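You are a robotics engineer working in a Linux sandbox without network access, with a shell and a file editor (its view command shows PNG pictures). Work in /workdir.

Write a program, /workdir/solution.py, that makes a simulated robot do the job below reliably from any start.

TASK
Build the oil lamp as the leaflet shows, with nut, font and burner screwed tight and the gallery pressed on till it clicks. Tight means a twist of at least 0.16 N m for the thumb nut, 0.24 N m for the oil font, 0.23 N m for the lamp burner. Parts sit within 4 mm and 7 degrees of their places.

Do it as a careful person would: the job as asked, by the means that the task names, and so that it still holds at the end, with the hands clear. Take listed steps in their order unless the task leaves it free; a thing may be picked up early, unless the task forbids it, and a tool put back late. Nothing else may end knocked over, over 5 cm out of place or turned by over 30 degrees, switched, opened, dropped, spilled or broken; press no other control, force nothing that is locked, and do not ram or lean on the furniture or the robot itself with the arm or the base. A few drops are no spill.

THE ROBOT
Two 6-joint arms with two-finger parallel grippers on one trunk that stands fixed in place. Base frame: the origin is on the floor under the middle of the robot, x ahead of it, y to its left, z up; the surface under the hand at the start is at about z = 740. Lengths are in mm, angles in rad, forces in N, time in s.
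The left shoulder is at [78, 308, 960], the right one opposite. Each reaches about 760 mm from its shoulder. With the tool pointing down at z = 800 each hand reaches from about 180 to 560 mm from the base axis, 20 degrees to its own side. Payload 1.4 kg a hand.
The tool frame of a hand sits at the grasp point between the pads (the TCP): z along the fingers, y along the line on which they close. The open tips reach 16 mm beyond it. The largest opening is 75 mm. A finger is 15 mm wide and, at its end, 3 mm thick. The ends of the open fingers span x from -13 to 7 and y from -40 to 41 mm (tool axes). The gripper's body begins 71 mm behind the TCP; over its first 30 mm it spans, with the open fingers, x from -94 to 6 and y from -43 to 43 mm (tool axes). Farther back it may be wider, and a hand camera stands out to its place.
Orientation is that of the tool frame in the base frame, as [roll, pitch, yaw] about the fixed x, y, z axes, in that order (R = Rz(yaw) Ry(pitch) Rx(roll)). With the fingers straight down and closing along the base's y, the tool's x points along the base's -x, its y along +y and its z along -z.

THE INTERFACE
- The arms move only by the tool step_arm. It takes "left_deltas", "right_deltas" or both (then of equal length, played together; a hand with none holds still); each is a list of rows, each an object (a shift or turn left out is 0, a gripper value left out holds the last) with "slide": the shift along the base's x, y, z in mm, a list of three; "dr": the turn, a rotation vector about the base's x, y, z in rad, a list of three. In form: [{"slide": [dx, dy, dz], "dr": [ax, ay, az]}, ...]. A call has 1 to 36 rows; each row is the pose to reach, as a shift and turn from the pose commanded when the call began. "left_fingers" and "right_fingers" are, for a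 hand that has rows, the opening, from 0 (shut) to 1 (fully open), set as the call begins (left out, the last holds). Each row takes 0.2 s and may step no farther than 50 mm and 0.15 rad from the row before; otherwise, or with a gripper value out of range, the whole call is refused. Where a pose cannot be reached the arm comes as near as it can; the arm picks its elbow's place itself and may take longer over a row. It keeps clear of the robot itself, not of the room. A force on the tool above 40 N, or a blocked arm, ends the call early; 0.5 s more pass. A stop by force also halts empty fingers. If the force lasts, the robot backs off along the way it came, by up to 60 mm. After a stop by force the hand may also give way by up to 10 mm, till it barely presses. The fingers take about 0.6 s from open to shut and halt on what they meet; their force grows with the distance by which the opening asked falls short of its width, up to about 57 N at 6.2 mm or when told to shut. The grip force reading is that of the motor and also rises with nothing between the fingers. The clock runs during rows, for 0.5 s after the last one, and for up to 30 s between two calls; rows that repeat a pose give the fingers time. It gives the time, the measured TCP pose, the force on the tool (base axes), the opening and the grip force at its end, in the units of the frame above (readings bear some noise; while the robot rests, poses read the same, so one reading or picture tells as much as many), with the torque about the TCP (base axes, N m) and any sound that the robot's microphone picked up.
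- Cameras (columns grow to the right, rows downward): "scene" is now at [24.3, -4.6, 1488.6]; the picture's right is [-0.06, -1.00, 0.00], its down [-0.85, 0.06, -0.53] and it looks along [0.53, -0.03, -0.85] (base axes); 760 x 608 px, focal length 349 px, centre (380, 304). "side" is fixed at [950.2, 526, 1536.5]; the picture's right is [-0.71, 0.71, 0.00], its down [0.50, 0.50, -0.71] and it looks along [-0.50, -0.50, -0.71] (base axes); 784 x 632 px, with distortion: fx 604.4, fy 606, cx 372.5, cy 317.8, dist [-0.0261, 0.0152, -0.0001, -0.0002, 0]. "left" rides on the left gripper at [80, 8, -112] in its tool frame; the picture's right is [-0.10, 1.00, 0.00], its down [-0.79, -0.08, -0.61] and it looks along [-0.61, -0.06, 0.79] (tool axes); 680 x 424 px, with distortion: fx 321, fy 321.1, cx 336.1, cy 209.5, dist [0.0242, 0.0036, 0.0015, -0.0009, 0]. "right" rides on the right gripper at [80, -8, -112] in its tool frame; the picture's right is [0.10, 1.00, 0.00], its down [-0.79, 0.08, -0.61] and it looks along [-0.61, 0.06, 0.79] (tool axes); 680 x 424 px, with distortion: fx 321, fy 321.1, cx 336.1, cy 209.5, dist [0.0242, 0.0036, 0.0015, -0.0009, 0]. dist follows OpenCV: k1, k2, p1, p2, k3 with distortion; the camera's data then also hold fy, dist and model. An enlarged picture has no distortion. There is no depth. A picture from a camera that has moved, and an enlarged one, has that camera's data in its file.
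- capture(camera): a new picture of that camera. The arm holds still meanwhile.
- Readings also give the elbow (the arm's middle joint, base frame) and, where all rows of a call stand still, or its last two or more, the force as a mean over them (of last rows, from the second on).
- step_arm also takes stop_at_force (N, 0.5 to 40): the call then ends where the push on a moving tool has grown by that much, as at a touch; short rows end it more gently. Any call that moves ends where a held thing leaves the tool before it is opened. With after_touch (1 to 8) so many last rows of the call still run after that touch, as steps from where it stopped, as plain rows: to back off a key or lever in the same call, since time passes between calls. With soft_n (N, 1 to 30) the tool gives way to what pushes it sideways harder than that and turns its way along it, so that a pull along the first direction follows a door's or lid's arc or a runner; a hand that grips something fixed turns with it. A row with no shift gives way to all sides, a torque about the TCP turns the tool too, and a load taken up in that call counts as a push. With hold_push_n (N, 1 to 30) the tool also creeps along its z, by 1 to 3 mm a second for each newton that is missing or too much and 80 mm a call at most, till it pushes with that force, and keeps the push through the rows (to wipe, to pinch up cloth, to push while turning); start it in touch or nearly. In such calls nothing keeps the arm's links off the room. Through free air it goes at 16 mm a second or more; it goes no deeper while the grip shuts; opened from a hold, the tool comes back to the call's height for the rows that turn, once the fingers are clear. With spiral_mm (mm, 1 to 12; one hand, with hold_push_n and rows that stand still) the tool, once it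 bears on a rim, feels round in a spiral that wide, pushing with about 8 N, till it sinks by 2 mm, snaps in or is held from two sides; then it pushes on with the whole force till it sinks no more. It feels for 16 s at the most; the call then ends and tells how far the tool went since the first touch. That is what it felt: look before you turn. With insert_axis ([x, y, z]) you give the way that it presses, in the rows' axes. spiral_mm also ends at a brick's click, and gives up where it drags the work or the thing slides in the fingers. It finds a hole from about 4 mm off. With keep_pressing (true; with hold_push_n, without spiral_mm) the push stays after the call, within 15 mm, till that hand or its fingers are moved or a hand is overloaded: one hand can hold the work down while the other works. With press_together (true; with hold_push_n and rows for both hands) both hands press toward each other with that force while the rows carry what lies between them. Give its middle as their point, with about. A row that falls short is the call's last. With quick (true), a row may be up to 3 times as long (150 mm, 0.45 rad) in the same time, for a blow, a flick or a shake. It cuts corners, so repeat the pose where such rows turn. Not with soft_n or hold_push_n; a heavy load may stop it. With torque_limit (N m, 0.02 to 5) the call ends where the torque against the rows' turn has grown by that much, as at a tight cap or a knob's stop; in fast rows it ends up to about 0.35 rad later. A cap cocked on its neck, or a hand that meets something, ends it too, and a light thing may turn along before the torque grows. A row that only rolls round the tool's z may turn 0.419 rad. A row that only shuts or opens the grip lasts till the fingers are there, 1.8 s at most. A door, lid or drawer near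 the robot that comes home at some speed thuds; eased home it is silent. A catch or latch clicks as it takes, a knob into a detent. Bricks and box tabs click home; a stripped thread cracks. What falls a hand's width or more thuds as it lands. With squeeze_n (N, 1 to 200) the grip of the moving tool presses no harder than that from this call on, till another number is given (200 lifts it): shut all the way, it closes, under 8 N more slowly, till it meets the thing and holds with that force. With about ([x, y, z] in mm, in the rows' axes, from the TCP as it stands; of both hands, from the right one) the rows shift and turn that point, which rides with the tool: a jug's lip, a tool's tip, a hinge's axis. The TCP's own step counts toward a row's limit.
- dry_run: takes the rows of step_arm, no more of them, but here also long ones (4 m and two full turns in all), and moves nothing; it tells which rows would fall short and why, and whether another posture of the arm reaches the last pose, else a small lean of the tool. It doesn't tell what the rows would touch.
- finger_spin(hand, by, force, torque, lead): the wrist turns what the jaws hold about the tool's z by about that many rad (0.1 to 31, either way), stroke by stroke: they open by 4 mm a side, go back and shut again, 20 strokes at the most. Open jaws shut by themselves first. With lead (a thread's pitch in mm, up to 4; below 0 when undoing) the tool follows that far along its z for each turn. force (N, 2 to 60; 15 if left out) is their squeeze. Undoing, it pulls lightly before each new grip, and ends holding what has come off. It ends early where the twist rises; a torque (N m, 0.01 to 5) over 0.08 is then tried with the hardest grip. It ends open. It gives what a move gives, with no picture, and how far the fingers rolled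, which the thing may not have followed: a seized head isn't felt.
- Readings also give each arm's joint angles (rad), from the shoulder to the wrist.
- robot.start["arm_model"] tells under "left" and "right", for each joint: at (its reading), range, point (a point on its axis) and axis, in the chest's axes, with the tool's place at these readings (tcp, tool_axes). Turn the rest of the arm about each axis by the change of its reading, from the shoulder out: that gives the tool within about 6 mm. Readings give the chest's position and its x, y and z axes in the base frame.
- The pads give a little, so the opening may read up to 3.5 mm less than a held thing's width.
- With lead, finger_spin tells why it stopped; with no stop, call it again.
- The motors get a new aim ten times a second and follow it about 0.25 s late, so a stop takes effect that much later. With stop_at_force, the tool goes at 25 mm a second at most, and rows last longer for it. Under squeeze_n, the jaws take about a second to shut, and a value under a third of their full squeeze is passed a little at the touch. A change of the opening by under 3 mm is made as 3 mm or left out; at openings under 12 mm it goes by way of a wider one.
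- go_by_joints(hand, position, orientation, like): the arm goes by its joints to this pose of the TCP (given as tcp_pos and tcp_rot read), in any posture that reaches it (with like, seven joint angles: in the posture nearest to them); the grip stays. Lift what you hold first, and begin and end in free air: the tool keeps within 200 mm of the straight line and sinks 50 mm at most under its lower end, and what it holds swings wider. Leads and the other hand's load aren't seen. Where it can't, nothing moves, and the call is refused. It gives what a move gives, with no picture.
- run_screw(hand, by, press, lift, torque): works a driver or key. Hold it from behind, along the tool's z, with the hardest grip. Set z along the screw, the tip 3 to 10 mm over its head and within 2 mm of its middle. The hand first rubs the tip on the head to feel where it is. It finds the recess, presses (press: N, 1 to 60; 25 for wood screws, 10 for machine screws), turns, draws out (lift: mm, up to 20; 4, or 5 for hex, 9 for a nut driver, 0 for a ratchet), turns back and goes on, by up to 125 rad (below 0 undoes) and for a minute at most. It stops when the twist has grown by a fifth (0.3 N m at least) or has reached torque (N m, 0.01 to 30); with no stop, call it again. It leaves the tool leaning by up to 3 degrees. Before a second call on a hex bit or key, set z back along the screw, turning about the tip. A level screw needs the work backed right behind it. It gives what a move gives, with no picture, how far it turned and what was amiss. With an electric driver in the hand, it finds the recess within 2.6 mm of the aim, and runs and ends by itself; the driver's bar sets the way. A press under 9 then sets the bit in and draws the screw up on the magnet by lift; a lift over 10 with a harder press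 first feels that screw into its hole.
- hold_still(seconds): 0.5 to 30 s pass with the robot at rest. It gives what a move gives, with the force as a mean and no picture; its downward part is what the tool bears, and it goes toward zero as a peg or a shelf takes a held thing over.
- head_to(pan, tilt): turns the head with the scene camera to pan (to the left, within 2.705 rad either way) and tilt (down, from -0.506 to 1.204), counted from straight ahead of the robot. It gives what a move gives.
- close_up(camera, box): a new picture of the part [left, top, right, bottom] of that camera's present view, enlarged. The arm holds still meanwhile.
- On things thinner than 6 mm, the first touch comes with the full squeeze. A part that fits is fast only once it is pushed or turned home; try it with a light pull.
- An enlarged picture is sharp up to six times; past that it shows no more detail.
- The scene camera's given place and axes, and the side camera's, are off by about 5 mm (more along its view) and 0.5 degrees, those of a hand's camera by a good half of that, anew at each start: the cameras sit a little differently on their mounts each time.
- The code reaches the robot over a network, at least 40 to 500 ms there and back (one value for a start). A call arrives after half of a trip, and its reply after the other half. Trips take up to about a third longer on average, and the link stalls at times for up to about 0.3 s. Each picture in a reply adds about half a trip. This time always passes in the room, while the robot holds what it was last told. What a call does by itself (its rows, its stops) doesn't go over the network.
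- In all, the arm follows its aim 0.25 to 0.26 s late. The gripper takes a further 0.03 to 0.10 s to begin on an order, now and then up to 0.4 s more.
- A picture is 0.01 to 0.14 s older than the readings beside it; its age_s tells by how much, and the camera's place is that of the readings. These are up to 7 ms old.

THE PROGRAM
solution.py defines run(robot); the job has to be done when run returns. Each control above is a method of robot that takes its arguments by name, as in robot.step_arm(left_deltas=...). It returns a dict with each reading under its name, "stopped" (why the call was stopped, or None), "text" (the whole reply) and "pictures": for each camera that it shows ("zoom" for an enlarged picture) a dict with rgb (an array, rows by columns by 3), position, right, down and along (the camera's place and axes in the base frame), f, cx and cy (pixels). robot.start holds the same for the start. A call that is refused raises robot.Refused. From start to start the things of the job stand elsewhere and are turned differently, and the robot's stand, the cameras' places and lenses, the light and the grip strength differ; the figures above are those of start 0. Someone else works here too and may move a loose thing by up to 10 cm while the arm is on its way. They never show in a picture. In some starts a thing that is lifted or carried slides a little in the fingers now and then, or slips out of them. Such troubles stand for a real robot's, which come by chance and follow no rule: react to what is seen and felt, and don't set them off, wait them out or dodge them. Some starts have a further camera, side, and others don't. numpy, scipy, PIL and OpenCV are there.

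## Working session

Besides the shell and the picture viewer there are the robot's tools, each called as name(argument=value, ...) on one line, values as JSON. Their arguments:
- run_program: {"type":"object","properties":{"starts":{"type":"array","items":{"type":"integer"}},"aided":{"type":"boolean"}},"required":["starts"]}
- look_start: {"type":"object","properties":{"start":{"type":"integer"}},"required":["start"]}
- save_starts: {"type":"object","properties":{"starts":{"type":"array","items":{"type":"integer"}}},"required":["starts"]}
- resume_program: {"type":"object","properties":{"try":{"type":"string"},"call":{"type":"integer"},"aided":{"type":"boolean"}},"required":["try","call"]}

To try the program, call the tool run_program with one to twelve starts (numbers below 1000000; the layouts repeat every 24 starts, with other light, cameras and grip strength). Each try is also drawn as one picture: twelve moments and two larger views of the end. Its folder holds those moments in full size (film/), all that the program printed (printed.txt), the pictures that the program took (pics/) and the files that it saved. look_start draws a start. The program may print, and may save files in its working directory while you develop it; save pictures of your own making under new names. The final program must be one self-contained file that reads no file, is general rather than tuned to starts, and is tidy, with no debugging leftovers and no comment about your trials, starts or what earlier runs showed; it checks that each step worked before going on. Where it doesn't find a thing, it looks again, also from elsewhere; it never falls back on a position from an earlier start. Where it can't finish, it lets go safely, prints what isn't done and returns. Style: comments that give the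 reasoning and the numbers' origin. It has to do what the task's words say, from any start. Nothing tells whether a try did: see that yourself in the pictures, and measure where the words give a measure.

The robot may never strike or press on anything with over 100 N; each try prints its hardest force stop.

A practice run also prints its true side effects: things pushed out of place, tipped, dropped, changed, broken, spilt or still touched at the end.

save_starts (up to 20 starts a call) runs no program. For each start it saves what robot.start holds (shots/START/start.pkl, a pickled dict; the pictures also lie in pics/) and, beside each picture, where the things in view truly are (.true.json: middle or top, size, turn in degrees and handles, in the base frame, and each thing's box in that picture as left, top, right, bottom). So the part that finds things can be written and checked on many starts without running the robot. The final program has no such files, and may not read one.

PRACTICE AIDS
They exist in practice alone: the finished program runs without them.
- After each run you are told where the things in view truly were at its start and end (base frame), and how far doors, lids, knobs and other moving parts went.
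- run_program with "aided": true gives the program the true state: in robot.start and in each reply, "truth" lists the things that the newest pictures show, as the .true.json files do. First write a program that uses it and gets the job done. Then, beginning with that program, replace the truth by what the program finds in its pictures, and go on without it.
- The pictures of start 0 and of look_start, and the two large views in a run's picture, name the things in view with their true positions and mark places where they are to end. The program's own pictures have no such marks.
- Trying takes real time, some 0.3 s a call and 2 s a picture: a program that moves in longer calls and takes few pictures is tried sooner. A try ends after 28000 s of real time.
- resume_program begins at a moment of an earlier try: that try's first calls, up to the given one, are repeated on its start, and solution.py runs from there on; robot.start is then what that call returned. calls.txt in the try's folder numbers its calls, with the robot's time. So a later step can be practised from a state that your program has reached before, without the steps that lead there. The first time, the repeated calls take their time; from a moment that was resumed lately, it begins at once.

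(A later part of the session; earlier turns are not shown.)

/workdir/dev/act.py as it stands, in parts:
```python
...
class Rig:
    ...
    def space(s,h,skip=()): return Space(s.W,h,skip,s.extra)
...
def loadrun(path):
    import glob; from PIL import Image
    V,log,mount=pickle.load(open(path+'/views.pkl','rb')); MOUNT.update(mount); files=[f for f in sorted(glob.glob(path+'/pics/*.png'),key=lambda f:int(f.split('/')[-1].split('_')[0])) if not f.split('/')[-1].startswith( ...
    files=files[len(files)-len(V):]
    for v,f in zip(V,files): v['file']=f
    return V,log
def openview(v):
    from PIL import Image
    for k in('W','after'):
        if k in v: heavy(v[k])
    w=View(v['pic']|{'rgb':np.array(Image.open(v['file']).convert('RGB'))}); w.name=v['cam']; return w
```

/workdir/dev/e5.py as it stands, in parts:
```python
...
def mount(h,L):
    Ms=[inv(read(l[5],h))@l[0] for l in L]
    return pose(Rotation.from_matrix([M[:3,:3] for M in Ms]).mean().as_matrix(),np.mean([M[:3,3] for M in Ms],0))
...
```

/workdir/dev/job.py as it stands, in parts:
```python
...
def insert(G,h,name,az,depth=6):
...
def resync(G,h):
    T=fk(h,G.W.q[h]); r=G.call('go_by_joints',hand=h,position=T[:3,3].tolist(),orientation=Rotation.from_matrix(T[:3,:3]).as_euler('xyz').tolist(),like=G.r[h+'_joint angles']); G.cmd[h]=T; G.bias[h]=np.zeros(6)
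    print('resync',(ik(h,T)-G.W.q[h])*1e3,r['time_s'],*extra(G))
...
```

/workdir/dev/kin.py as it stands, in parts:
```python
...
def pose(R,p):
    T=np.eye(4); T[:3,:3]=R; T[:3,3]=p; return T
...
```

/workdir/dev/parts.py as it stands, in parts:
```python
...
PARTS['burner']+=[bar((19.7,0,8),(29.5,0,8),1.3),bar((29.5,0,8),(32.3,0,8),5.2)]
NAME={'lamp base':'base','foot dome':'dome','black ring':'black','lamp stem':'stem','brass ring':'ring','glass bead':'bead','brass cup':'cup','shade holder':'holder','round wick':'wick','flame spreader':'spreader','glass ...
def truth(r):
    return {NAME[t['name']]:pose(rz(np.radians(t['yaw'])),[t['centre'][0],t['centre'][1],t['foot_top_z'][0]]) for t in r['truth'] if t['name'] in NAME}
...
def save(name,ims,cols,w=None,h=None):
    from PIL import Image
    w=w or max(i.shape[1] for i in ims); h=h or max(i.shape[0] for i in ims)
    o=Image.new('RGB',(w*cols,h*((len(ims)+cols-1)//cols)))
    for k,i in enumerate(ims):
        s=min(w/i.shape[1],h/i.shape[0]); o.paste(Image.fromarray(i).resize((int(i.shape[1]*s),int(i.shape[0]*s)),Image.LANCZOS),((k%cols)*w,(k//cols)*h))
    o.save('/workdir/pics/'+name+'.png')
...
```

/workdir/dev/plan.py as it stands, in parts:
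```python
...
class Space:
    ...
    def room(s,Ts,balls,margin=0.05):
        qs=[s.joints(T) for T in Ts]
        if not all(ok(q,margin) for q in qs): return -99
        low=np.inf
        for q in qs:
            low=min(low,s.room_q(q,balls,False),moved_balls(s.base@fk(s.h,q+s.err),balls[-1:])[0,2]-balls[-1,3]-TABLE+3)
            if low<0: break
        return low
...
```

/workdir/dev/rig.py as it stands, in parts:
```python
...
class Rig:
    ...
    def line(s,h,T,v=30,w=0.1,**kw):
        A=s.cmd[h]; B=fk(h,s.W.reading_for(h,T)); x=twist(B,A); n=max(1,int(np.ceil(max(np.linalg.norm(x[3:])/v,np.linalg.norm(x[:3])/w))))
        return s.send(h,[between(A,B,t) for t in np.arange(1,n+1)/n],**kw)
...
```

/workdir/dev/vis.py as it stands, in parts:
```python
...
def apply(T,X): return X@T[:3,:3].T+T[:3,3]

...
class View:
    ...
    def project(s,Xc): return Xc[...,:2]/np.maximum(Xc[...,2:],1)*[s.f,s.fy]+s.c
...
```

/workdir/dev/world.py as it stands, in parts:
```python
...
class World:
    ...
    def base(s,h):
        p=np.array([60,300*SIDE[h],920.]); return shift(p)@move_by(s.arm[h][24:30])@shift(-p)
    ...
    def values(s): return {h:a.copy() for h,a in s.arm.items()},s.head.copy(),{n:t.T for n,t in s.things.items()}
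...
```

View /workdir/pics/a.png

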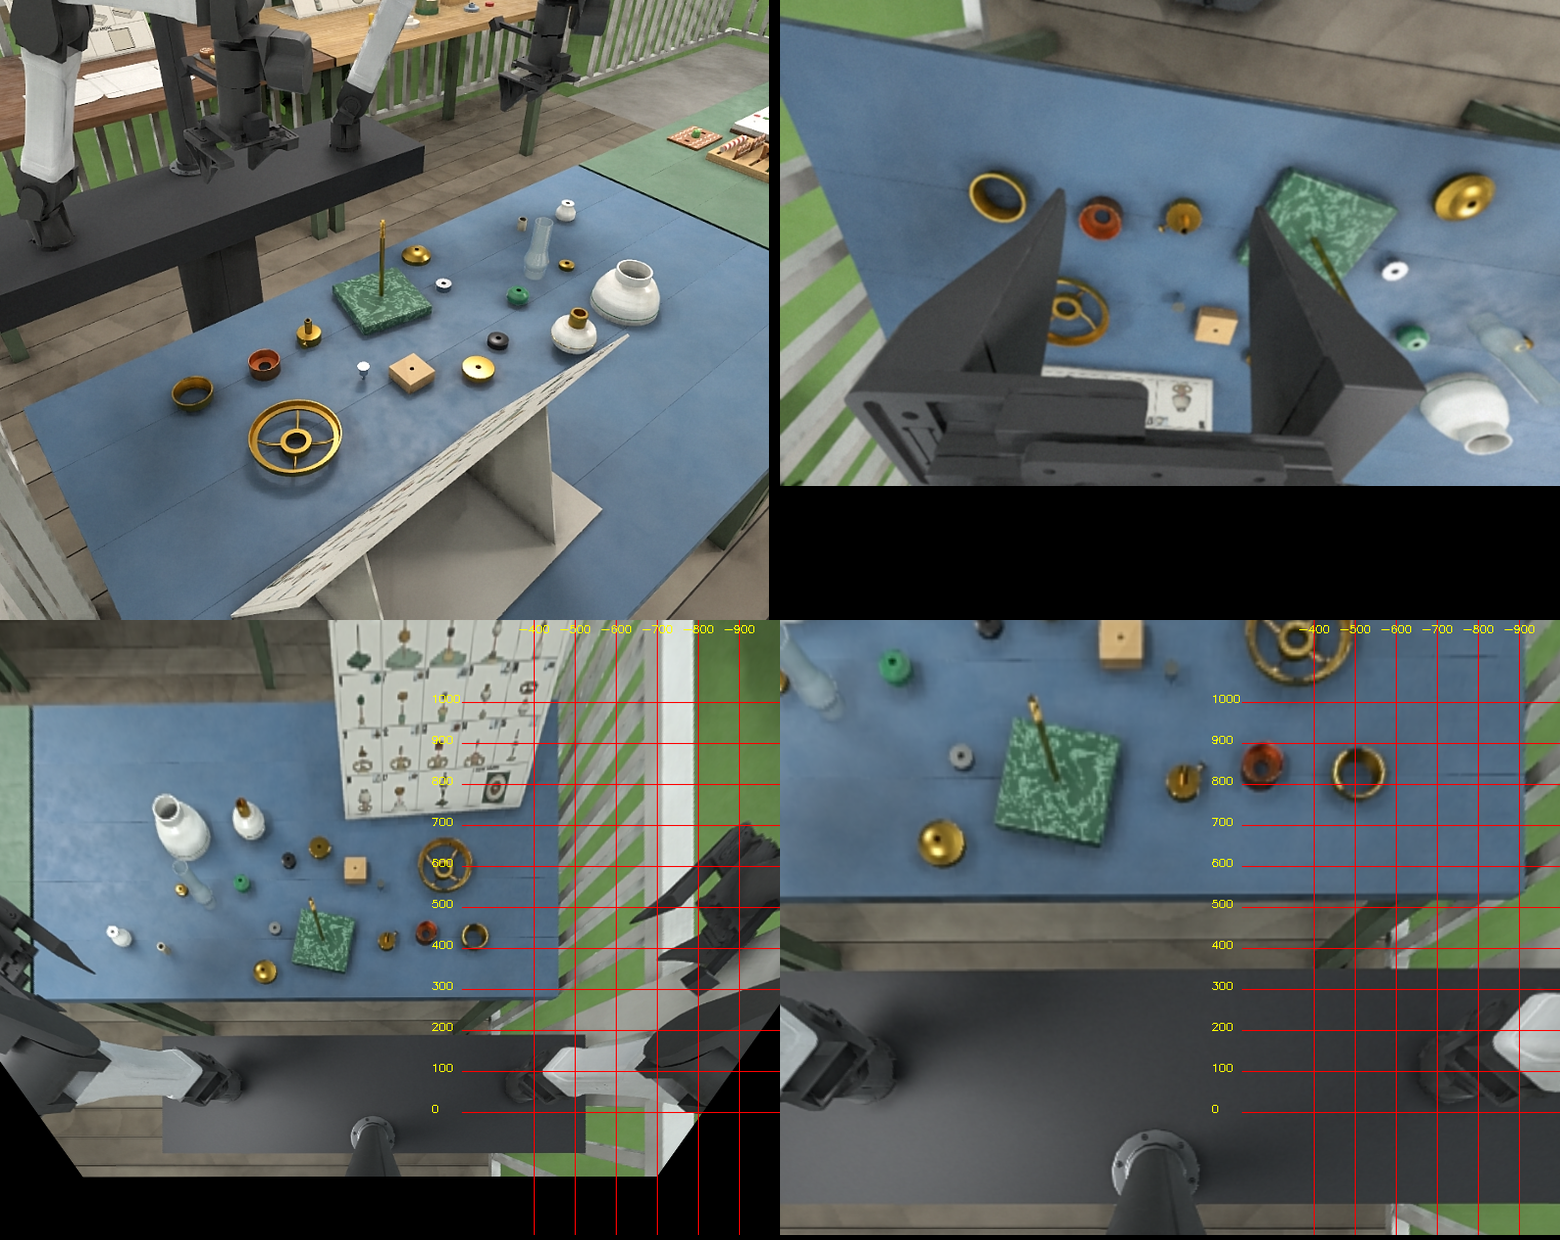

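```bash
cd /workdir; export OPENBLAS_NUM_THREADS=1; cat > dev/e20.py <<'E'
import sys; sys.path.insert(0,'/workdir/dev')
from job import *
ims=[]
for st in range(24,36):
    V,log=loadrun(f'runs/024_start{st}'); tiles=[openview(v) for v in V if v['tag']=='tile']; tr=truth({'truth':V[-1]['truth'].values()})
    for n in ['dome','black','stem','ring','bead','cup','nut','font','burner','wick','spreader','chimney','crown']:
        c=tr[n][:3,3]+[0,0,PARTS[n][0][0].height/2]
        w=min(tiles,key=lambda w:np.abs((w.project(apply(inv(w.T),c))-w.size/2)/w.size).max()); u=w.project(apply(inv(w.T),c)); r=max(34,PARTS[n][0][0].reach*1.6+10)
        M=np.array([[60/r,0,60-60/r*u[0]],[0,60/r,60-60/r*u[1]]]); ims.append(cv2.warpAffine(w.rgb,M,(120,120),flags=cv2.INTER_CUBIC))
    print(st,[round(w.f) for w in tiles])
save('a',ims,13)
E
python dev/e20.py
```

```text
24 [1139, 1139, 1140, 1140, 1382, 1382, 1382, 1382]
25 [1139, 1139, 1139, 1139, 1381, 1381, 1382, 1381]
26 [1138, 1139, 1139, 1139, 1380, 1380, 1381, 1381]
27 [1139, 1139, 1139, 1140, 1382, 1382, 1382, 1382]
28 [1139, 1139, 1139, 1139, 1382, 1382, 1382, 1382]
29 [1140, 1139, 1139, 1138, 1382, 1382, 1382, 1381]
30 [1139, 1139, 1139, 1139, 1381, 1381, 1382, 1381]
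31 [1139, 1139, 1139, 1139, 1382, 1382, 1382, 1382]
32 [1139, 1139, 1139, 1140, 1381, 1382, 1382, 1382]
33 [1139, 1139, 1139, 1139, 1381, 1381, 1381, 1381]
34 [1138, 1139, 1139, 1140, 1381, 1381, 1382, 1383]
35 [1140, 1139, 1139, 1139, 1382, 1382, 1381, 1382]
```

View /workdir/pics/a.png

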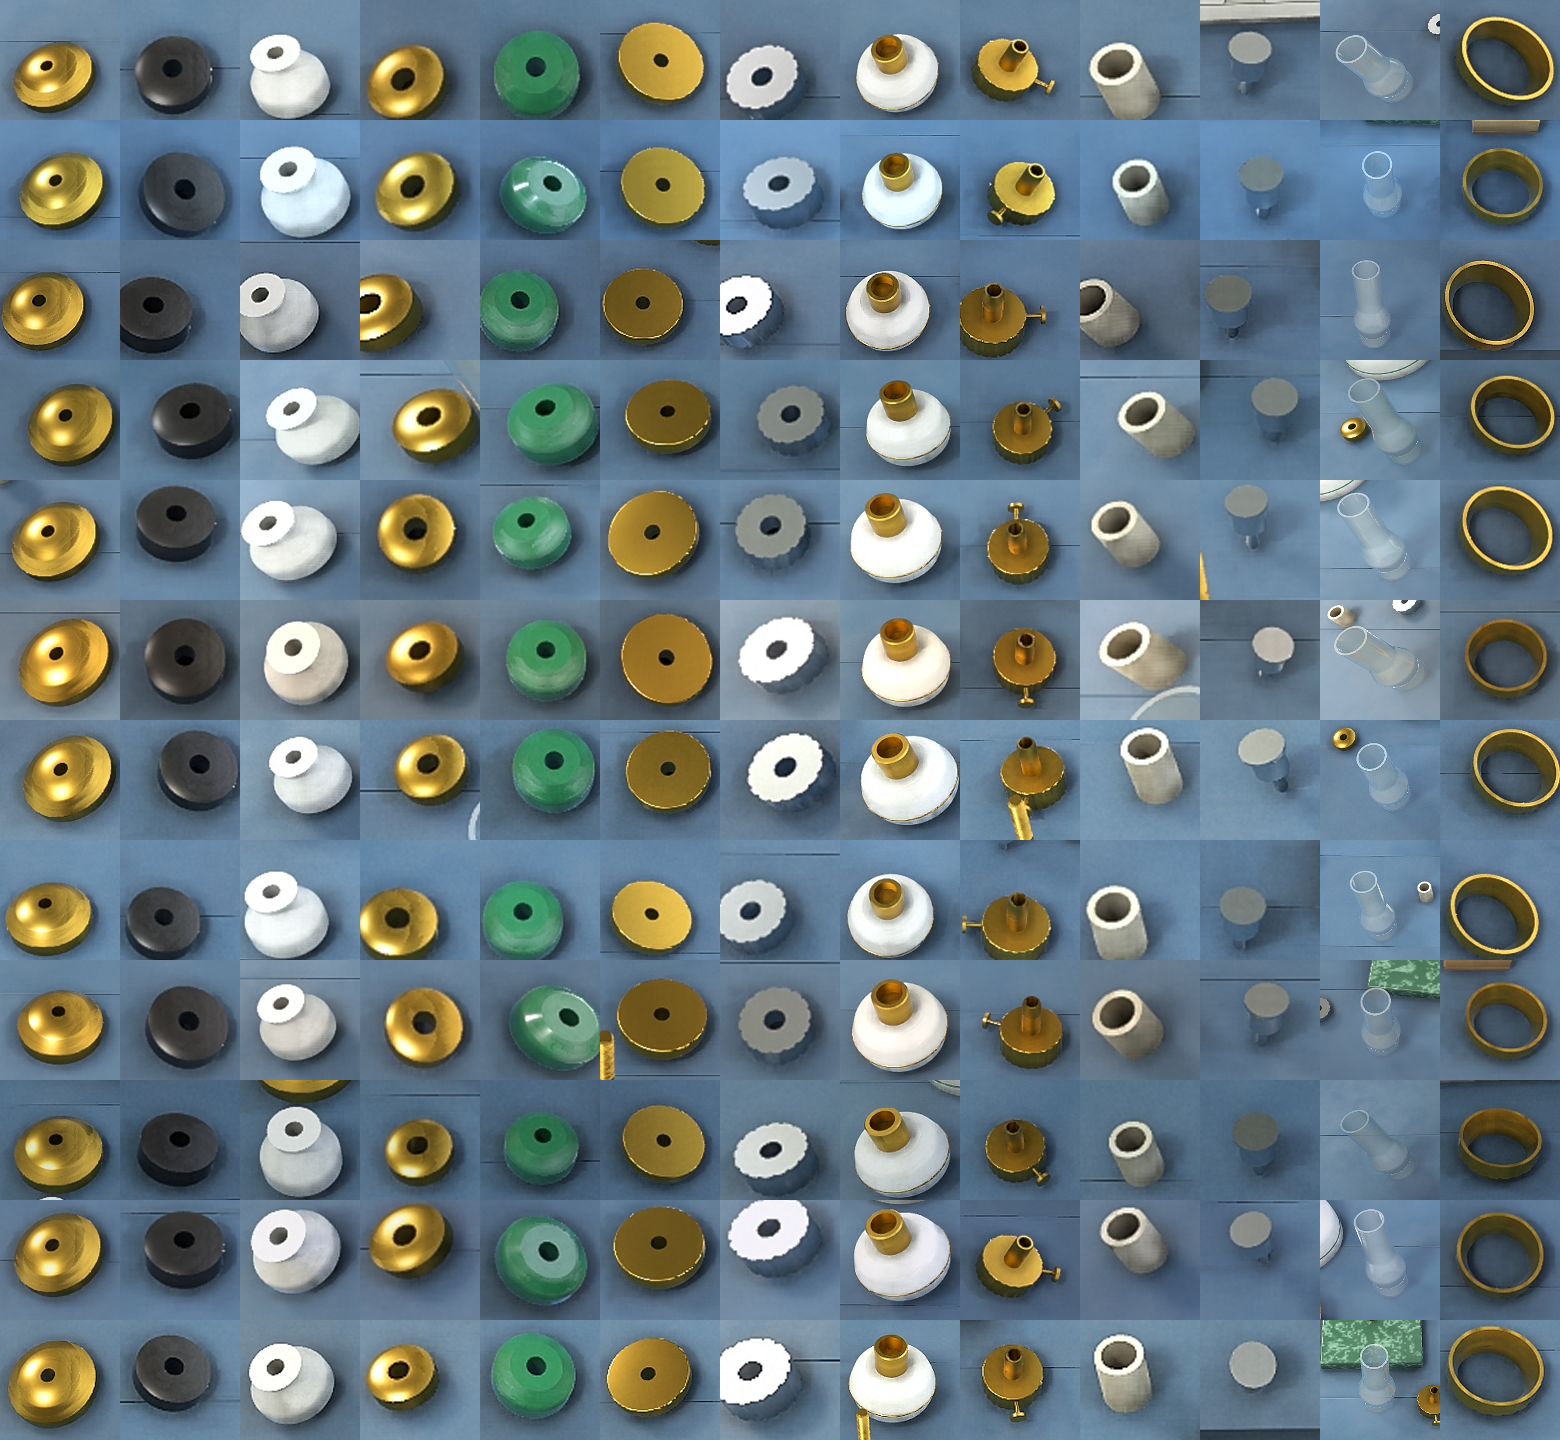

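```bash
cd /workdir; export OPENBLAS_NUM_THREADS=1; cat > dev/e21.py <<'E'
import sys; sys.path.insert(0,'/workdir/dev')
from job import *
from scipy.optimize import least_squares
def corners(st,px):
    V,log=loadrun(f'runs/024_start{st}'); v=openview(V[0])
    def model(x):
        T=pose(rz(x[2])@ry(x[3]),[x[0],x[1],740]); P=np.array([[0,x[4]/2,x[5]],[0,-x[4]/2,x[5]],[0,-x[4]/2,0],[0,x[4]/2,0]])
        return (v.project(apply(inv(v.T)@T,P))-px).ravel()
    r=least_squares(model,[700,-150,0,.3,430,300]); print(st,r.x,np.degrees(r.x[2:4]),np.abs(r.fun).max())
corners(27,np.array([(357,156),(495,150),(484,247),(363,253)]))
corners(29,np.array([(1107-760,171),(1252-760,166),(1241-760,263),(1114-760,270)]))
corners(33,np.array([(382,734-608),(522,729-608),(509,833-608),(384,837-608)]))
ims=[]
for st in (27,29,33):
    V,log=loadrun(f'runs/024_start{st}'); ims.append(openview(V[6]).rgb)
V,log=loadrun(f'runs/024_start27'); ims.append(openview(V[7]).rgb)
save('a',ims,2)
E
python dev/e21.py
```

```text
27 [ 732.68 -155.05    0.07    0.57  427.81  302.34] [ 4.14 32.59] 0.26236028622696494
29 [ 658.38 -132.6     0.06    0.58  435.38  302.22] [ 3.61 33.35] 0.3282957455971882
33 [ 810.7  -226.92    0.05    0.6   421.22  303.55] [ 2.95 34.64] 0.5376808626352556
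```

View /workdir/pics/a.png

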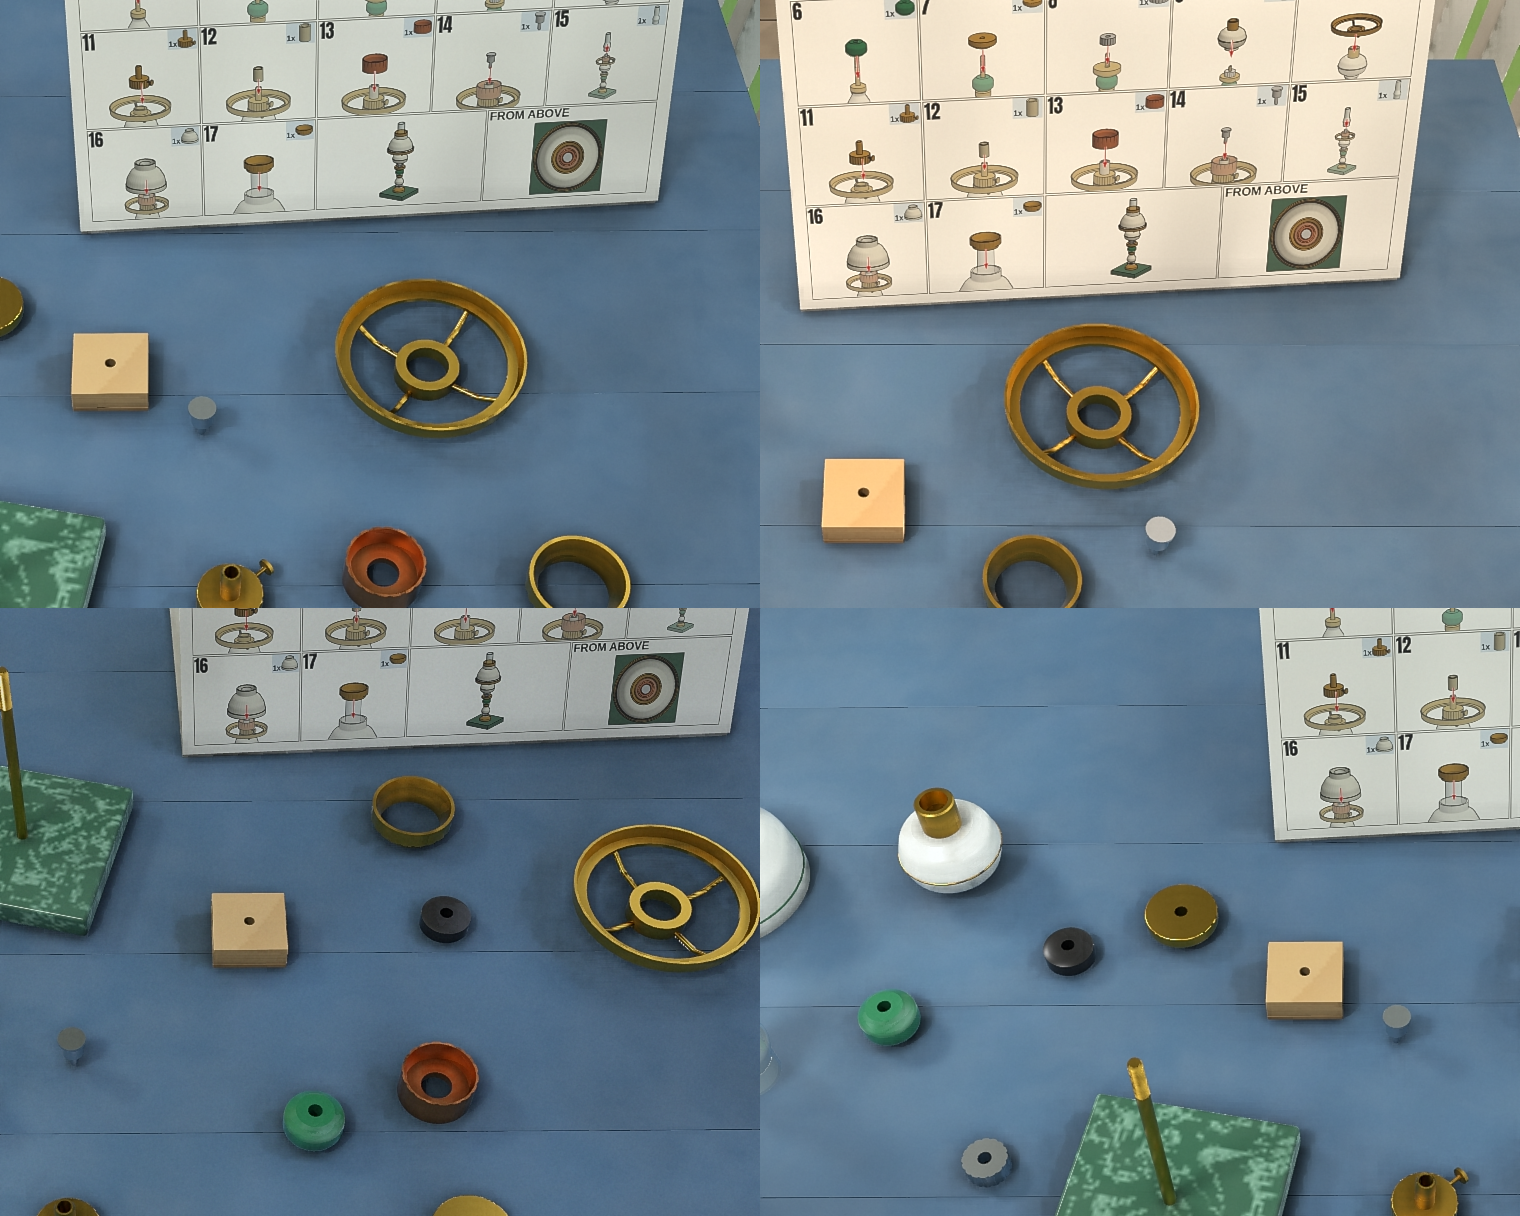

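```bash
mkdir -p /workdir/src; cd /workdir/src; cat > 1_geometry.py <<'E'
"""Builds the oil lamp of the leaflet with the two-armed robot.

The arms are soft and their readings are off by degrees, while the parts fit to a millimetre or
two. So all is done by sight: the outline of each part is matched to the edges in the pictures,
and one Kalman filter keeps the poses of the things together with the errors of the arms and
cameras. One hand works, the other watches from the side.

The base is first set down midway before the robot, where both arms can reach the top of the
finished lamp. Then each part is fetched, put on, screwed or pressed, and checked. Whatever is
not where it should be is looked for again, and stood upright if it has fallen.

Units are mm, rad, N and N m; a pose is a 4 x 4 matrix.
"""
from functools import cached_property

import cv2
import numpy as np
from scipy.spatial import ConvexHull
from scipy.spatial.distance import cdist
from scipy.spatial.transform import Rotation

DEG = np.pi / 180
TABLE = 740.0
SIDE = {'left': 1, 'right': -1}
OTHER = {'left': 'right', 'right': 'left'}
EYE = np.eye(4)


class Trouble(Exception):
    """A step did not go as planned; the robot has to look again before it goes on."""


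# ---------------------------------------------------------------------------- geometry

def rot(vector):
    return cv2.Rodrigues(np.array(vector, float))[0]


def rotvec(R):
    return Rotation.from_matrix(R).as_rotvec()


def rx(a):
    return rot([a, 0, 0])


def ry(a):
    return rot([0, a, 0])


def rz(a):
    return rot([0, 0, a])


def pose(R, p=0):
    T = np.eye(4)
    T[:3, :3], T[:3, 3] = R, p
    return T


def shift(p):
    return pose(EYE[:3, :3], p)


def up(dz):
    return shift([0, 0, dz])


def inv(T):
    return pose(T[:3, :3].T, -T[:3, :3].T @ T[:3, 3])


def apply(T, points):
    return np.asarray(points) @ T[:3, :3].T + T[:3, 3]


def norm(v):
    return np.linalg.norm(v, axis=-1)


def unit(v):
    return v / np.maximum(norm(v), 1e-9)[..., None]


def step_of(x):
    """The pose of a small step x = [turn, shift]."""
    return pose(rot(x[:3]), x[3:])


def nudge(T, x):
    """T turned about its own origin and shifted, both in the outer axes."""
    return pose(rot(x[:3]) @ T[:3, :3], T[:3, 3] + x[3:])


def difference(T, T0):
    """The nudge that takes T0 to T."""
    return np.r_[rotvec(T[:3, :3] @ T0[:3, :3].T), T[:3, 3] - T0[:3, 3]]


def twists(p, R=EYE[:3, :3]):
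    """As columns, the spatial twists of turning about p and of shifting, along the axes R."""
    B = np.zeros((6, 6))
    B[:3, :3] = B[3:, 3:] = R
    B[3:, :3] = np.cross(p, R.T).T
    return B


def yaw_of(T):
    return np.arctan2(T[1, 0], T[0, 0])


def tilt_of(T):
    return np.arccos(np.clip(T[2, 2], -1, 1))


def level(T):
    """T stood upright, with its turn about the vertical kept."""
    return pose(rz(np.arctan2(T[1, 0] - T[0, 1], T[0, 0] + T[1, 1])), T[:3, 3])


def grid(xs, ys):
    return np.stack(np.meshgrid(xs, ys, indexing='ij'), -1).reshape(-1, 2)


# ---------------------------------------------------------------------------- the arms' build

# Link lengths and joint ranges as in robot.start['arm_model'], without its idle third joint.
UPPER_ARM, FOREARM, CRANK, WRIST_LINK = 264.0, np.hypot(245, 60), np.arctan2(60, 245), 74.0
WRIST = np.array([-44.0, 0, -166.3])
LOWEST = np.array([-2.58, -1.536, CRANK + 0.12, -1.536, -1.536, -2.059])
HIGHEST = np.array([2.58, 2.059, 3.054, 1.536, 1.536, 2.059])
# N m per rad, measured as the joints' lag behind their command under known loads.
STIFFNESS = np.array([80.0, 80, 80, 10, 10, 10])


def shoulder(hand):
    return np.array([60.0, 300 * SIDE[hand], 960])


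def linkage(hand, q):
    """The tool's pose, and a point on each joint's axis with that axis."""
    Z = rz(q[0])
    p0 = shoulder(hand)
    p1 = p0 + 20 * Z[:, 0]
    p2 = p1 + Z @ [UPPER_ARM * np.sin(q[1]), 0, UPPER_ARM * np.cos(q[1])]
    p3 = p2 + Z @ [FOREARM * np.sin(q[1] + q[2] - CRANK), 0, FOREARM * np.cos(q[1] + q[2] - CRANK)]
    R3 = Z @ ry(q[1] + q[2] + q[3])
    p4 = p3 + WRIST_LINK * R3[:, 2]
    R = R3 @ rx(q[4]) @ rz(q[5])
    axes = np.array([Z[:, 2], Z[:, 1], Z[:, 1], Z[:, 1], R3[:, 0], R[:, 2]])
    return pose(R, p4 - R @ WRIST), np.array([p0, p1, p2, p3, p4, p4]), axes


def forward(hand, q):
    return linkage(hand, q)[0]


def inverse(hand, T):
    """The joint angles of a tool pose, elbow up; None if it is too far."""
    w = T[:3, 3] + T[:3, :3] @ WRIST - shoulder(hand)
    pan = np.arctan2(w[1], w[0])
    M = rz(-pan) @ T[:3, :3]
    pitch = np.arctan2(M[0, 2], M[2, 2]) % (2 * np.pi)
    out = np.hypot(w[0], w[1]) - 20 - WRIST_LINK * np.sin(pitch)
    high = w[2] - WRIST_LINK * np.cos(pitch)
    c = (out ** 2 + high ** 2 - UPPER_ARM ** 2 - FOREARM ** 2) / (2 * UPPER_ARM * FOREARM)
    if abs(c) > 1:
        return None
    bend = np.arccos(c)
    lift = np.arctan2(out, high) - np.arctan2(FOREARM * np.sin(bend), UPPER_ARM + FOREARM * c)
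    return np.array([pan, lift, bend + CRANK, pitch - lift - bend - CRANK,
                     np.arcsin(min(1, max(-1, -M[1, 2]))), np.arctan2(M[1, 0], M[1, 1])])


def in_range(q, margin=0.05):
    return q is not None and bool((q > LOWEST + margin).all() and (q < HIGHEST - margin).all())


def joint_torques(hand, q, force, point):
    """What a force on a point of the tool does to each joint."""
    T, P, A = linkage(hand, q)
    return np.cross(A, apply(T, point) - P) @ force / 1000


def weight_torques(T, P, A):
    """The same for the arm's own weight; rough masses do, as their effect is calibrated."""
    middles = np.vstack([P[0], (P[1:4] + P[2:5]) / 2, P[4], apply(T, [-30, 0, -110])])
    kg = np.array([0, 1.2, 0.9, 0.45, 0.4, 0.8])
    moments = np.array([kg[j:] @ (middles[j:] - P[j]) for j in range(6)])
    return (np.cross(moments, [0, 0, -9.81e-3]) * A).sum(1)


def heading(hand, point):
    d = point[:2] - shoulder(hand)[:2]
    return np.arctan2(d[1], d[0])


def distance(hand, point):
    return norm(point[..., :2] - shoulder(hand)[:2])


def lean(azimuth, tilt):
    """The fingers pointing down, tilted toward an azimuth, and closing on a level line."""
    return rz(azimuth) @ ry(np.pi - tilt)


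def azimuth_of(tool):
    return np.arctan2(-tool[0, 1], tool[1, 1])


E
cat > 2_shapes.py <<'E'
# ---------------------------------------------------------------------------- shapes

class Turned:
    """A body of revolution. Its profile runs counter-clockwise in (r, z); a third number marks
    a corner that is rounded and shows no line."""

    core = np.zeros(3)

    def __init__(self, profile):
        self.p = np.array([v[:2] for v in profile], float)
        self.sharp = np.array([len(v) == 2 for v in profile])
        self.d = np.roll(self.p, -1, 0) - self.p
        self.n = unit(np.c_[self.d[:, 1], -self.d[:, 0]])
        self.corner_n = unit(self.n + np.roll(self.n, 1, 0))
        self.faces = np.flatnonzero(2 * self.p[:, 0] + self.d[:, 0] > 0)
        self.centre = np.array([0, 0, (self.p[:, 1].max() + self.p[:, 1].min()) / 2])
        self.reach = norm(self.p - self.centre[1:]).max()

    @staticmethod
    def swing(rz_, angle):
        """Profile points or normals, turned about the axis."""
        return np.stack(np.broadcast_arrays(rz_[..., 0] * np.cos(angle), rz_[..., 0] * np.sin(angle),
                                            rz_[..., 1]), -1)

    def along(self, i, spacing):
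        count = max(1, round(norm(self.d[i]) / spacing))
        return self.p[i] + (np.arange(count)[:, None] + 0.5) / count * self.d[i]

    def edges(self, eye, spacing):
        """Points of the lines that show from the eye, with their tangents and surface normals."""
        out = []
        rho, azimuth = np.hypot(eye[0], eye[1]), np.arctan2(eye[1], eye[0])
        for i, (r, z) in enumerate(self.p):
            if r > 0:
                count = max(12, int(2 * np.pi * r / spacing))
                a = (np.arange(count) + 0.5) * 2 * np.pi / count
                toward = np.c_[rho * np.cos(a) - r, np.full(count, eye[2] - z)]
                before, after = toward @ self.n[i - 1] > 0, toward @ self.n[i] > 0
                a = azimuth + a[before | after if self.sharp[i] else before != after]
                out.append((self.swing(self.p[i], a), self.swing(EYE[0, :2], a + np.pi / 2),
                            self.swing(self.corner_n[i], a)))
            nr, nz = self.n[i]
            grazing = nr * r - nz * (eye[2] - z)
            if i in self.faces and abs(grazing) < abs(nr) * rho:
                points = self.along(i, spacing)
                for sign in (1, -1):
                    a = np.full(len(points), azimuth + sign * np.arccos(grazing / (nr * rho)))
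                    out.append((self.swing(points, a), self.swing(unit(self.d[i]), a),
                                self.swing(self.n[i], a)))
        return [np.vstack(column) for column in zip(*out)]

    def hides(self, X, eye):
        """Which of the sight lines from the points X to the eye cut one of its cones."""
        D = eye - X
        p, d, n = self.p[self.faces], self.d[self.faces], self.n[self.faces]
        A, B, C = [(u[:, :2] * v[:, :2]).sum(1)[:, None] for u, v in ((D, D), (X, D), (X, X))]
        e, g, m = (n * p).sum(1) - n[:, 1] * X[:, 2:], -n[:, 1] * D[:, 2:], n[:, 0] ** 2
        a, b, c = m * A - g * g, m * B - e * g, m * C - e * e
        square = np.where(m < 1e-9, 0, b * b - a * c)
        hit = np.zeros(len(X), bool)
        for sign in (1, -1):
            t = (sign * np.sqrt(np.abs(square)) - b) / np.where(np.abs(a) < 1e-9, 1e-9, a)
            r = np.sqrt(np.abs(A * t * t + 2 * B * t + C)) - p[:, 0]
            z = X[:, 2:] + t * D[:, 2:] - p[:, 1]
            share = (r * d[:, 0] + z * d[:, 1]) / (d * d).sum(1)
            hit |= ((square >= 0) & (t > 0) & (t < 1) & (share >= 0) & (share <= 1)
                    & (np.abs(r * n[:, 0] + z * n[:, 1]) < 0.05)).any(1)
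        return hit

    def skin(self, spacing):
        """Points all over the surface, with their normals."""
        out = []
        for i in self.faces:
            for point in self.along(i, spacing):
                a = np.linspace(0, 2 * np.pi, max(4, int(2 * np.pi * point[0] / spacing)), False)
                out.append(np.c_[self.swing(point, a + i), self.swing(self.n[i], a + i)])
        return np.vstack(out)

    def distances(self):
        """The distance to it over (r, z) in half millimetres; z begins 80 mm below its foot."""
        outside = np.ones((680, 300), np.uint8)
        cv2.fillPoly(outside, [np.round((self.p + [0, 80]) * 32).astype(np.int32)], 0, shift=4)
        return cv2.distanceTransform(outside, cv2.DIST_L2, cv2.DIST_MASK_PRECISE) / 2


class Convex:
    """The convex body round some points."""

    def __init__(self, points):
        self.points = np.array(points, float)
        self.planes = ConvexHull(self.points).equations
        self.centre = (self.points.min(0) + self.points.max(0)) / 2
        self.reach = norm(self.points - self.centre).max()

    def hides(self, X, eye):
        height = X @ self.planes[:, :3].T + self.planes[:, 3]
        rate = (eye - X) @ self.planes[:, :3].T
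        t = -height / np.where(np.abs(rate) < 1e-9, 1e-9, rate)
        return np.where(rate < 0, t, 0).max(1).clip(0) < np.where(rate > 0, t, 1).min(1).clip(None, 1)


class Box(Convex):
    """A box round the origin; core holds its half sides."""

    def __init__(self, *sides):
        self.core = np.array(sides) / 2
        super().__init__((np.array(list(np.ndindex(2, 2, 2))) * 2 - 1) * self.core)

    def along(self, k, spacing):
        count = max(1, round(2 * self.core[k] / spacing))
        return ((np.arange(count) + 0.5) * 2 / count - 1) * self.core[k]

    def edges(self, eye, spacing):
        out = []
        for k in range(3):
            axis, run = EYE[k, :3], self.along(k, spacing)[:, None]
            for corner in self.points[self.points[:, k] > 0] * (1 - axis):
                out.append((corner + run * axis, 0 * run + axis, 0 * run + unit(np.sign(corner))))
        return [np.vstack(column) for column in zip(*out)]

    def skin(self, spacing):
        out = []
        for k in range(3):
            face = np.insert(grid(*[self.along(j, spacing) for j in range(3) if j != k]), k, 0, 1)
            out += [np.c_[face + side * self.core, 0 * face + side] for side in (EYE[k, :3], -EYE[k, :3])]
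        return np.vstack(out)


def turned(*profile):
    return Turned(profile), EYE


def slab(depth, width, height, T=EYE):
    return Box(depth, width, height), T @ up(height / 2)


def bar(start, end, radius, azimuth=0.0):
    """A round bar between two points (r, z) of the half plane at an azimuth."""
    d = np.subtract(end, start)
    shape = Turned([(0, 0), (radius, 0), (radius, norm(d)), (0, norm(d))])
    return shape, pose(rz(azimuth)) @ pose(ry(np.arctan2(*d)), [start[0], 0, start[1]])


class Grip:
    """Where the pads close: at a height on the part, over a width, so deep along the tool's z,
    and on its axis or on a wall that far out."""

    def __init__(self, height, width, depth, out=0.0):
        self.height, self.width, self.out = height, width, out
        self.point = np.array([1.0, 0, depth])      # the pads' middle lies at x = 1
        self.opening = min(75, width + 16)

    def tool(self, T, azimuth, tilt):
        """The tool's pose that takes a part at T."""
        R = lean(azimuth, tilt)
        return pose(R, apply(T, [0, 0, self.height]) + self.out * R[:, 1] - R @ self.point)


class Part:
    """A thing's shape and how to handle it. Its frame has z along its axis, from its foot.

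    seat is the height of its foot over the table in the finished lamp, mouth the height at
    which it begins to go on. period is the turn after which it looks the same, 0 if it is round.
    """

    def __init__(self, pieces, colours, grips=(), seat=0.0, mouth=168.0, kg=0.0, squeeze=200,
                 period=0.0, reversible=False):
        self.pieces, self.colours, self.grips = pieces, colours.split(), grips
        self.seat, self.mouth, self.kg, self.squeeze = seat, mouth, kg, squeeze
        self.period, self.reversible = period, reversible
        fine = self.surface(2.0 if max(shape.reach for shape, _ in pieces) < 100 else 10.0)
        self.height, self.radius = fine[:, 2].max(), norm(fine[:, :2]).max()
        self.middle = np.array([0, 0, self.height / 2])
        self.reach = norm(fine[:, :3] - self.middle).max()
        self.spacing = np.clip(self.reach / 6, 3, 10)
        self.skin = self.surface(self.spacing)
        # The centre of mass, as an integral over the surface (Gauss), and its height over the
        # table for each degree of tilt: the part comes to rest in the dips of that curve.
        r, z, nz = norm(fine[:, :2]), fine[:, 2], fine[:, 5]
        self.mass_centre = np.array([0, 0, (z * z * nz).sum() / (2 * z * nz).sum()])
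        tilts = np.arange(181)[:, None] * DEG
        self.rise = (r * np.sin(tilts) - (z - self.mass_centre[2]) * np.cos(tilts)).max(1)

    def surface(self, spacing):
        skins = [(shape.skin(spacing), P) for shape, P in self.pieces]
        return np.vstack([np.c_[apply(P, s[:, :3]), s[:, 3:] @ P[:3, :3].T] for s, P in skins])

    def resting_tilt(self, tilt):
        """The tilt at which it comes to rest when it is let go at a tilt."""
        k = round(tilt / DEG)
        while True:
            lower = min(range(max(0, k - 2), min(181, k + 3)), key=lambda j: self.rise[j])
            if self.rise[lower] >= self.rise[k]:
                return k * DEG
            k = lower

    def lying(self, R, xy=(0, 0), floor=TABLE):
        """Its pose when it is turned by R and touches the floor, its centre of mass over xy."""
        height = np.interp(tilt_of(R) / DEG, np.arange(181), self.rise)
        return pose(R, np.r_[xy, floor + height] - R @ self.mass_centre)


def wall_grips(height, thickness, depth, radius):
    return [Grip(height, thickness, depth, side * radius) for side in (1, -1)]


# The profiles were measured in close pictures from several sides, the seats and mouths on the
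# built lamp, the weights from the arm's sag. The parts stand in the leaflet's order. Low parts
# are held by the fingers' last 6 mm, to keep the tips off what lies below.
PARTS = {
    'base': Part([slab(130, 130, 20), turned((0, 20), (4, 20), (4, 165), (2, 168), (0, 168))],
                 'green brass', [Grip(135, 8, 0)], kg=0.75, period=np.pi / 2),
    'dome': Part([turned((4.5, 0), (28, 0), (28, 8.8), (20.2, 16), (11, 19.5, 0), (4.5, 20))],
                 'brass', [Grip(7.5, 56, 10.5)], seat=20, squeeze=30),
    'black ring': Part([turned((4.5, 0), (10, 0, 0), (17, 2), (17, 12), (10, 14, 0), (4.5, 14))],
                       'black', [Grip(7, 34, 10.5)], seat=40, squeeze=30, reversible=True),
    'stem': Part([turned((4.5, 0), (13.4, 0), (19.9, 7.1, 0), (19.9, 17.8, 0), (11.5, 32.2, 0),
                         (13.1, 38), (4.5, 38))],
                 'white grey', [Grip(13, 40, 7)], seat=54, squeeze=30),
    'brass ring': Part([turned((4.5, 0), (8, 0, 0), (14, 2), (14, 10), (8, 12, 0), (4.5, 12))],
                       'brass', [Grip(7, 28, 10.5)], seat=92, squeeze=30, reversible=True),
    'bead': Part([turned((4.5, 0), (12.1, 0), (18.7, 6.2), (18.7, 17.8), (12.1, 24), (4.5, 24))],
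                 'green', [Grip(12, 37.4, 8)], seat=104, squeeze=30, reversible=True),
    'cup': Part([turned((4.5, 0), (13, 0), (25, 6.7), (25, 14.1), (4.5, 14.1))],
                'brass', [Grip(10, 50, 10)], seat=128, squeeze=30),
    'nut': Part([turned((4.4, 0), (14, 0), (14, 12), (4.4, 12))],
                'white grey table', [Grip(7.5, 28, 10.5)], seat=143, reversible=True),
    'font': Part([turned((0, 0), (17.3, 0), (17.3, 5), (30.8, 13.2, 0), (33.2, 17.4, 0), (36, 27.4),
                         (33.2, 36.8, 0), (30.6, 42.8, 0), (21.4, 50, 0), (13.5, 50), (13.5, 71),
                         (12.6, 72), (9.4, 72), (9.4, 60), (0, 60))],
                 'white grey brass', [Grip(62, 27, 8)], seat=156, kg=0.3),
    'holder': Part([turned((14.2, 0), (21.2, 0), (21.2, 11.8), (14.2, 11.8)),
                    turned((52.2, 15.2), (62.8, 15.2), (62.8, 25.7), (61.1, 25.7), (58.8, 17.7),
                           (52.2, 17.7))]
                   + [bar(*ends, 1.5, (45 + 90 * k) * DEG) for k in range(4)
                      for ends in (((21, 6), (39, 6)), ((39, 6), (53, 15)))],
                   'brass', [Grip(8, 42.4, 10.5)] + wall_grips(22.5, 3, 12.5, 61.5),
                   seat=206, mouth=228, period=np.pi / 2),
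    'burner': Part([turned((0, 0), (19.7, 0), (19.7, 16.2), (6, 16.2), (6, 39), (5.3, 41.5),
                           (4.1, 41.5), (4.1, 20), (0, 20)),
                    bar((19.7, 10), (29.5, 10), 1.3), bar((29.5, 10), (32.3, 10), 5.2)],
                   'brass', [Grip(10, 39.4, 9)], seat=218, mouth=228, period=2 * np.pi),
    'wick': Part([turned((6.5, 0), (9.1, 0), (9.1, 24), (6.5, 24))],
                 'white grey wood', [Grip(16, 18.2, 9)], seat=234, mouth=259.5, squeeze=8, reversible=True),
    'gallery': Part([turned((10, 0), (24.2, 0), (24.2, 22), (22.6, 22), (22.6, 8), (10, 8))],
                    'copper', [Grip(14, 48.4, 8)], seat=234, mouth=258, squeeze=30),
    'spreader': Part([turned((0, 0), (2.7, 0), (2.7, 13.3), (7, 13.3), (7, 25.5), (9.1, 25.5),
                             (9.1, 27.5), (0, 27.5))],
                     'white grey table', [Grip(25, 18.2, 9)], seat=245, mouth=259.5, squeeze=15),
    'chimney': Part([turned((17.7, 0), (19.7, 0), (19.7, 14, 0), (22.5, 26, 0), (22.5, 34.5, 0),
                            (15.9, 57, 0), (15.9, 112.2), (13.8, 112.2), (13.8, 57, 0), (17.7, 14, 0))],
                    'white grey table', [Grip(90, 31.8, 0)], seat=242, mouth=256, squeeze=30),
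    'shade': Part([turned((54, 0), (57.2, 0), (57.2, 11.3), (52.4, 32.1, 0), (41.2, 51.3, 0),
                          (29.1, 61), (29.1, 76), (25.9, 76), (25.9, 58), (54, 11.3, 0))],
                  'white grey', [Grip(69, 58.2, 9)] + wall_grips(6, 3.2, 9, 55.6), seat=224, mouth=231.7),
    'crown': Part([turned((22.1, 0), (24.5, 0), (24.5, 7), (29.8, 7), (29.8, 19), (27.3, 19))],
                  'brass', [Grip(14.5, 59.6, 10.5)], seat=293, mouth=300, squeeze=30),
    'block': Part([slab(50, 50, 20)], 'wood', period=np.pi / 2),
    'leaflet': Part([slab(4, 428, 302, pose(ry(33 * DEG)))], 'white grey', period=2 * np.pi),
}
ORDER = [name for name, part in PARTS.items() if part.seat]

# The gripper, from the task's figures and its own camera's pictures: (z, thickness, back edge)
# along a finger, whose front edge runs at x = 7.
FINGER_SECTIONS = np.array([(-62, 25, -62), (-18, 11, -30), (16, 3.5, -5)])
FINGER = Convex([(x, y, z) for z, thick, back in FINGER_SECTIONS for x in (7, back) for y in (0, thick)])
PALM = Convex([(x, y, z) for x in (-94, 6) for y in (-43, 43) for z in (-62, -88)])
MOTOR = Turned([(0, 0), (29, 0), (29, 100), (0, 100)])


def hand_pieces(width):
    return [(FINGER, shift([0, width / 2, 0])), (PALM, EYE), (MOTOR, shift([-44, 0, -190])),
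            (FINGER, shift([0, -width / 2, 0]) @ np.diag([1.0, -1, 1, 1]))]


E
cat > 3_vision.py <<'E'
# ---------------------------------------------------------------------------- pictures

class View:
    """One picture, free of distortion, with the pose that the robot states for its camera."""

    def __init__(self, camera, picture):
        self.camera = camera
        axes = np.array([picture['right'], picture['down'], picture['along']]).T
        self.stated = pose(Rotation.from_matrix(axes).as_matrix(), picture['position'])
        self.f = np.array([picture['f'], picture.get('fy', picture['f'])])
        self.c = np.array([picture['cx'], picture['cy']]) - 0.5     # pixel 0 spans 0 to 1
        self.rgb = np.ascontiguousarray(picture['rgb'])
        if 'dist' in picture:
            K = np.array([[self.f[0], 0, self.c[0]], [0, self.f[1], self.c[1]], [0, 0, 1]])
            self.rgb = cv2.undistort(self.rgb, K, np.array(picture['dist'], float))
        self.size = np.array(self.rgb.shape[1::-1])

    def project(self, X):
        return X[..., :2] / np.maximum(X[..., 2:], 1) * self.f + self.c

    def inside(self, X, border=4):
        uv = self.project(X)
        return (X[..., 2] > 20) & ((uv > border) & (uv < self.size - 1 - border)).all(-1)

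    def sample(self, image, X):
        u, v = np.round(self.project(X)).astype(int).clip(0, self.size - 1).T
        return image[v, u]

    @cached_property
    def gradient(self):
        """Of the logarithm, so that shade doesn't weaken an edge, in units of the grain."""
        image = cv2.GaussianBlur(np.log(self.rgb.astype(np.float32) + 40), (0, 0), 0.9)
        gx, gy = cv2.Sobel(image, -1, 1, 0, scale=1 / 8), cv2.Sobel(image, -1, 0, 1, scale=1 / 8)
        grain = max(float(np.median(norm(gx[::3, ::3]))), 0.002)
        return gx / grain, gy / grain

    @cached_property
    def edge_maps(self):
        """For 12 directions, how surely an edge faces that way, from 0 to 1, a little spread."""
        gx, gy = self.gradient
        xx, xy, yy = (gx * gx).sum(2), (gx * gy).sum(2), (gy * gy).sum(2)
        maps = []
        for a in np.arange(12) * np.pi / 12:
            c, s = float(np.cos(a)), float(np.sin(a))
            share = (c * c * xx + 2 * c * s * xy + s * s * yy) / (xx + yy + 9)
            maps.append(cv2.GaussianBlur(np.square(np.square(share)), (0, 0), 1.3))
        maps = np.array(maps)
        maps[:, [0, -1]] = maps[:, :, [0, -1]] = 0
        return maps


def unhidden(X, pieces):
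    """Which of the points no piece hides; all in the camera's frame."""
    seen = np.ones(len(X), bool)
    for shape, T in pieces:
        centre = apply(T, shape.centre)
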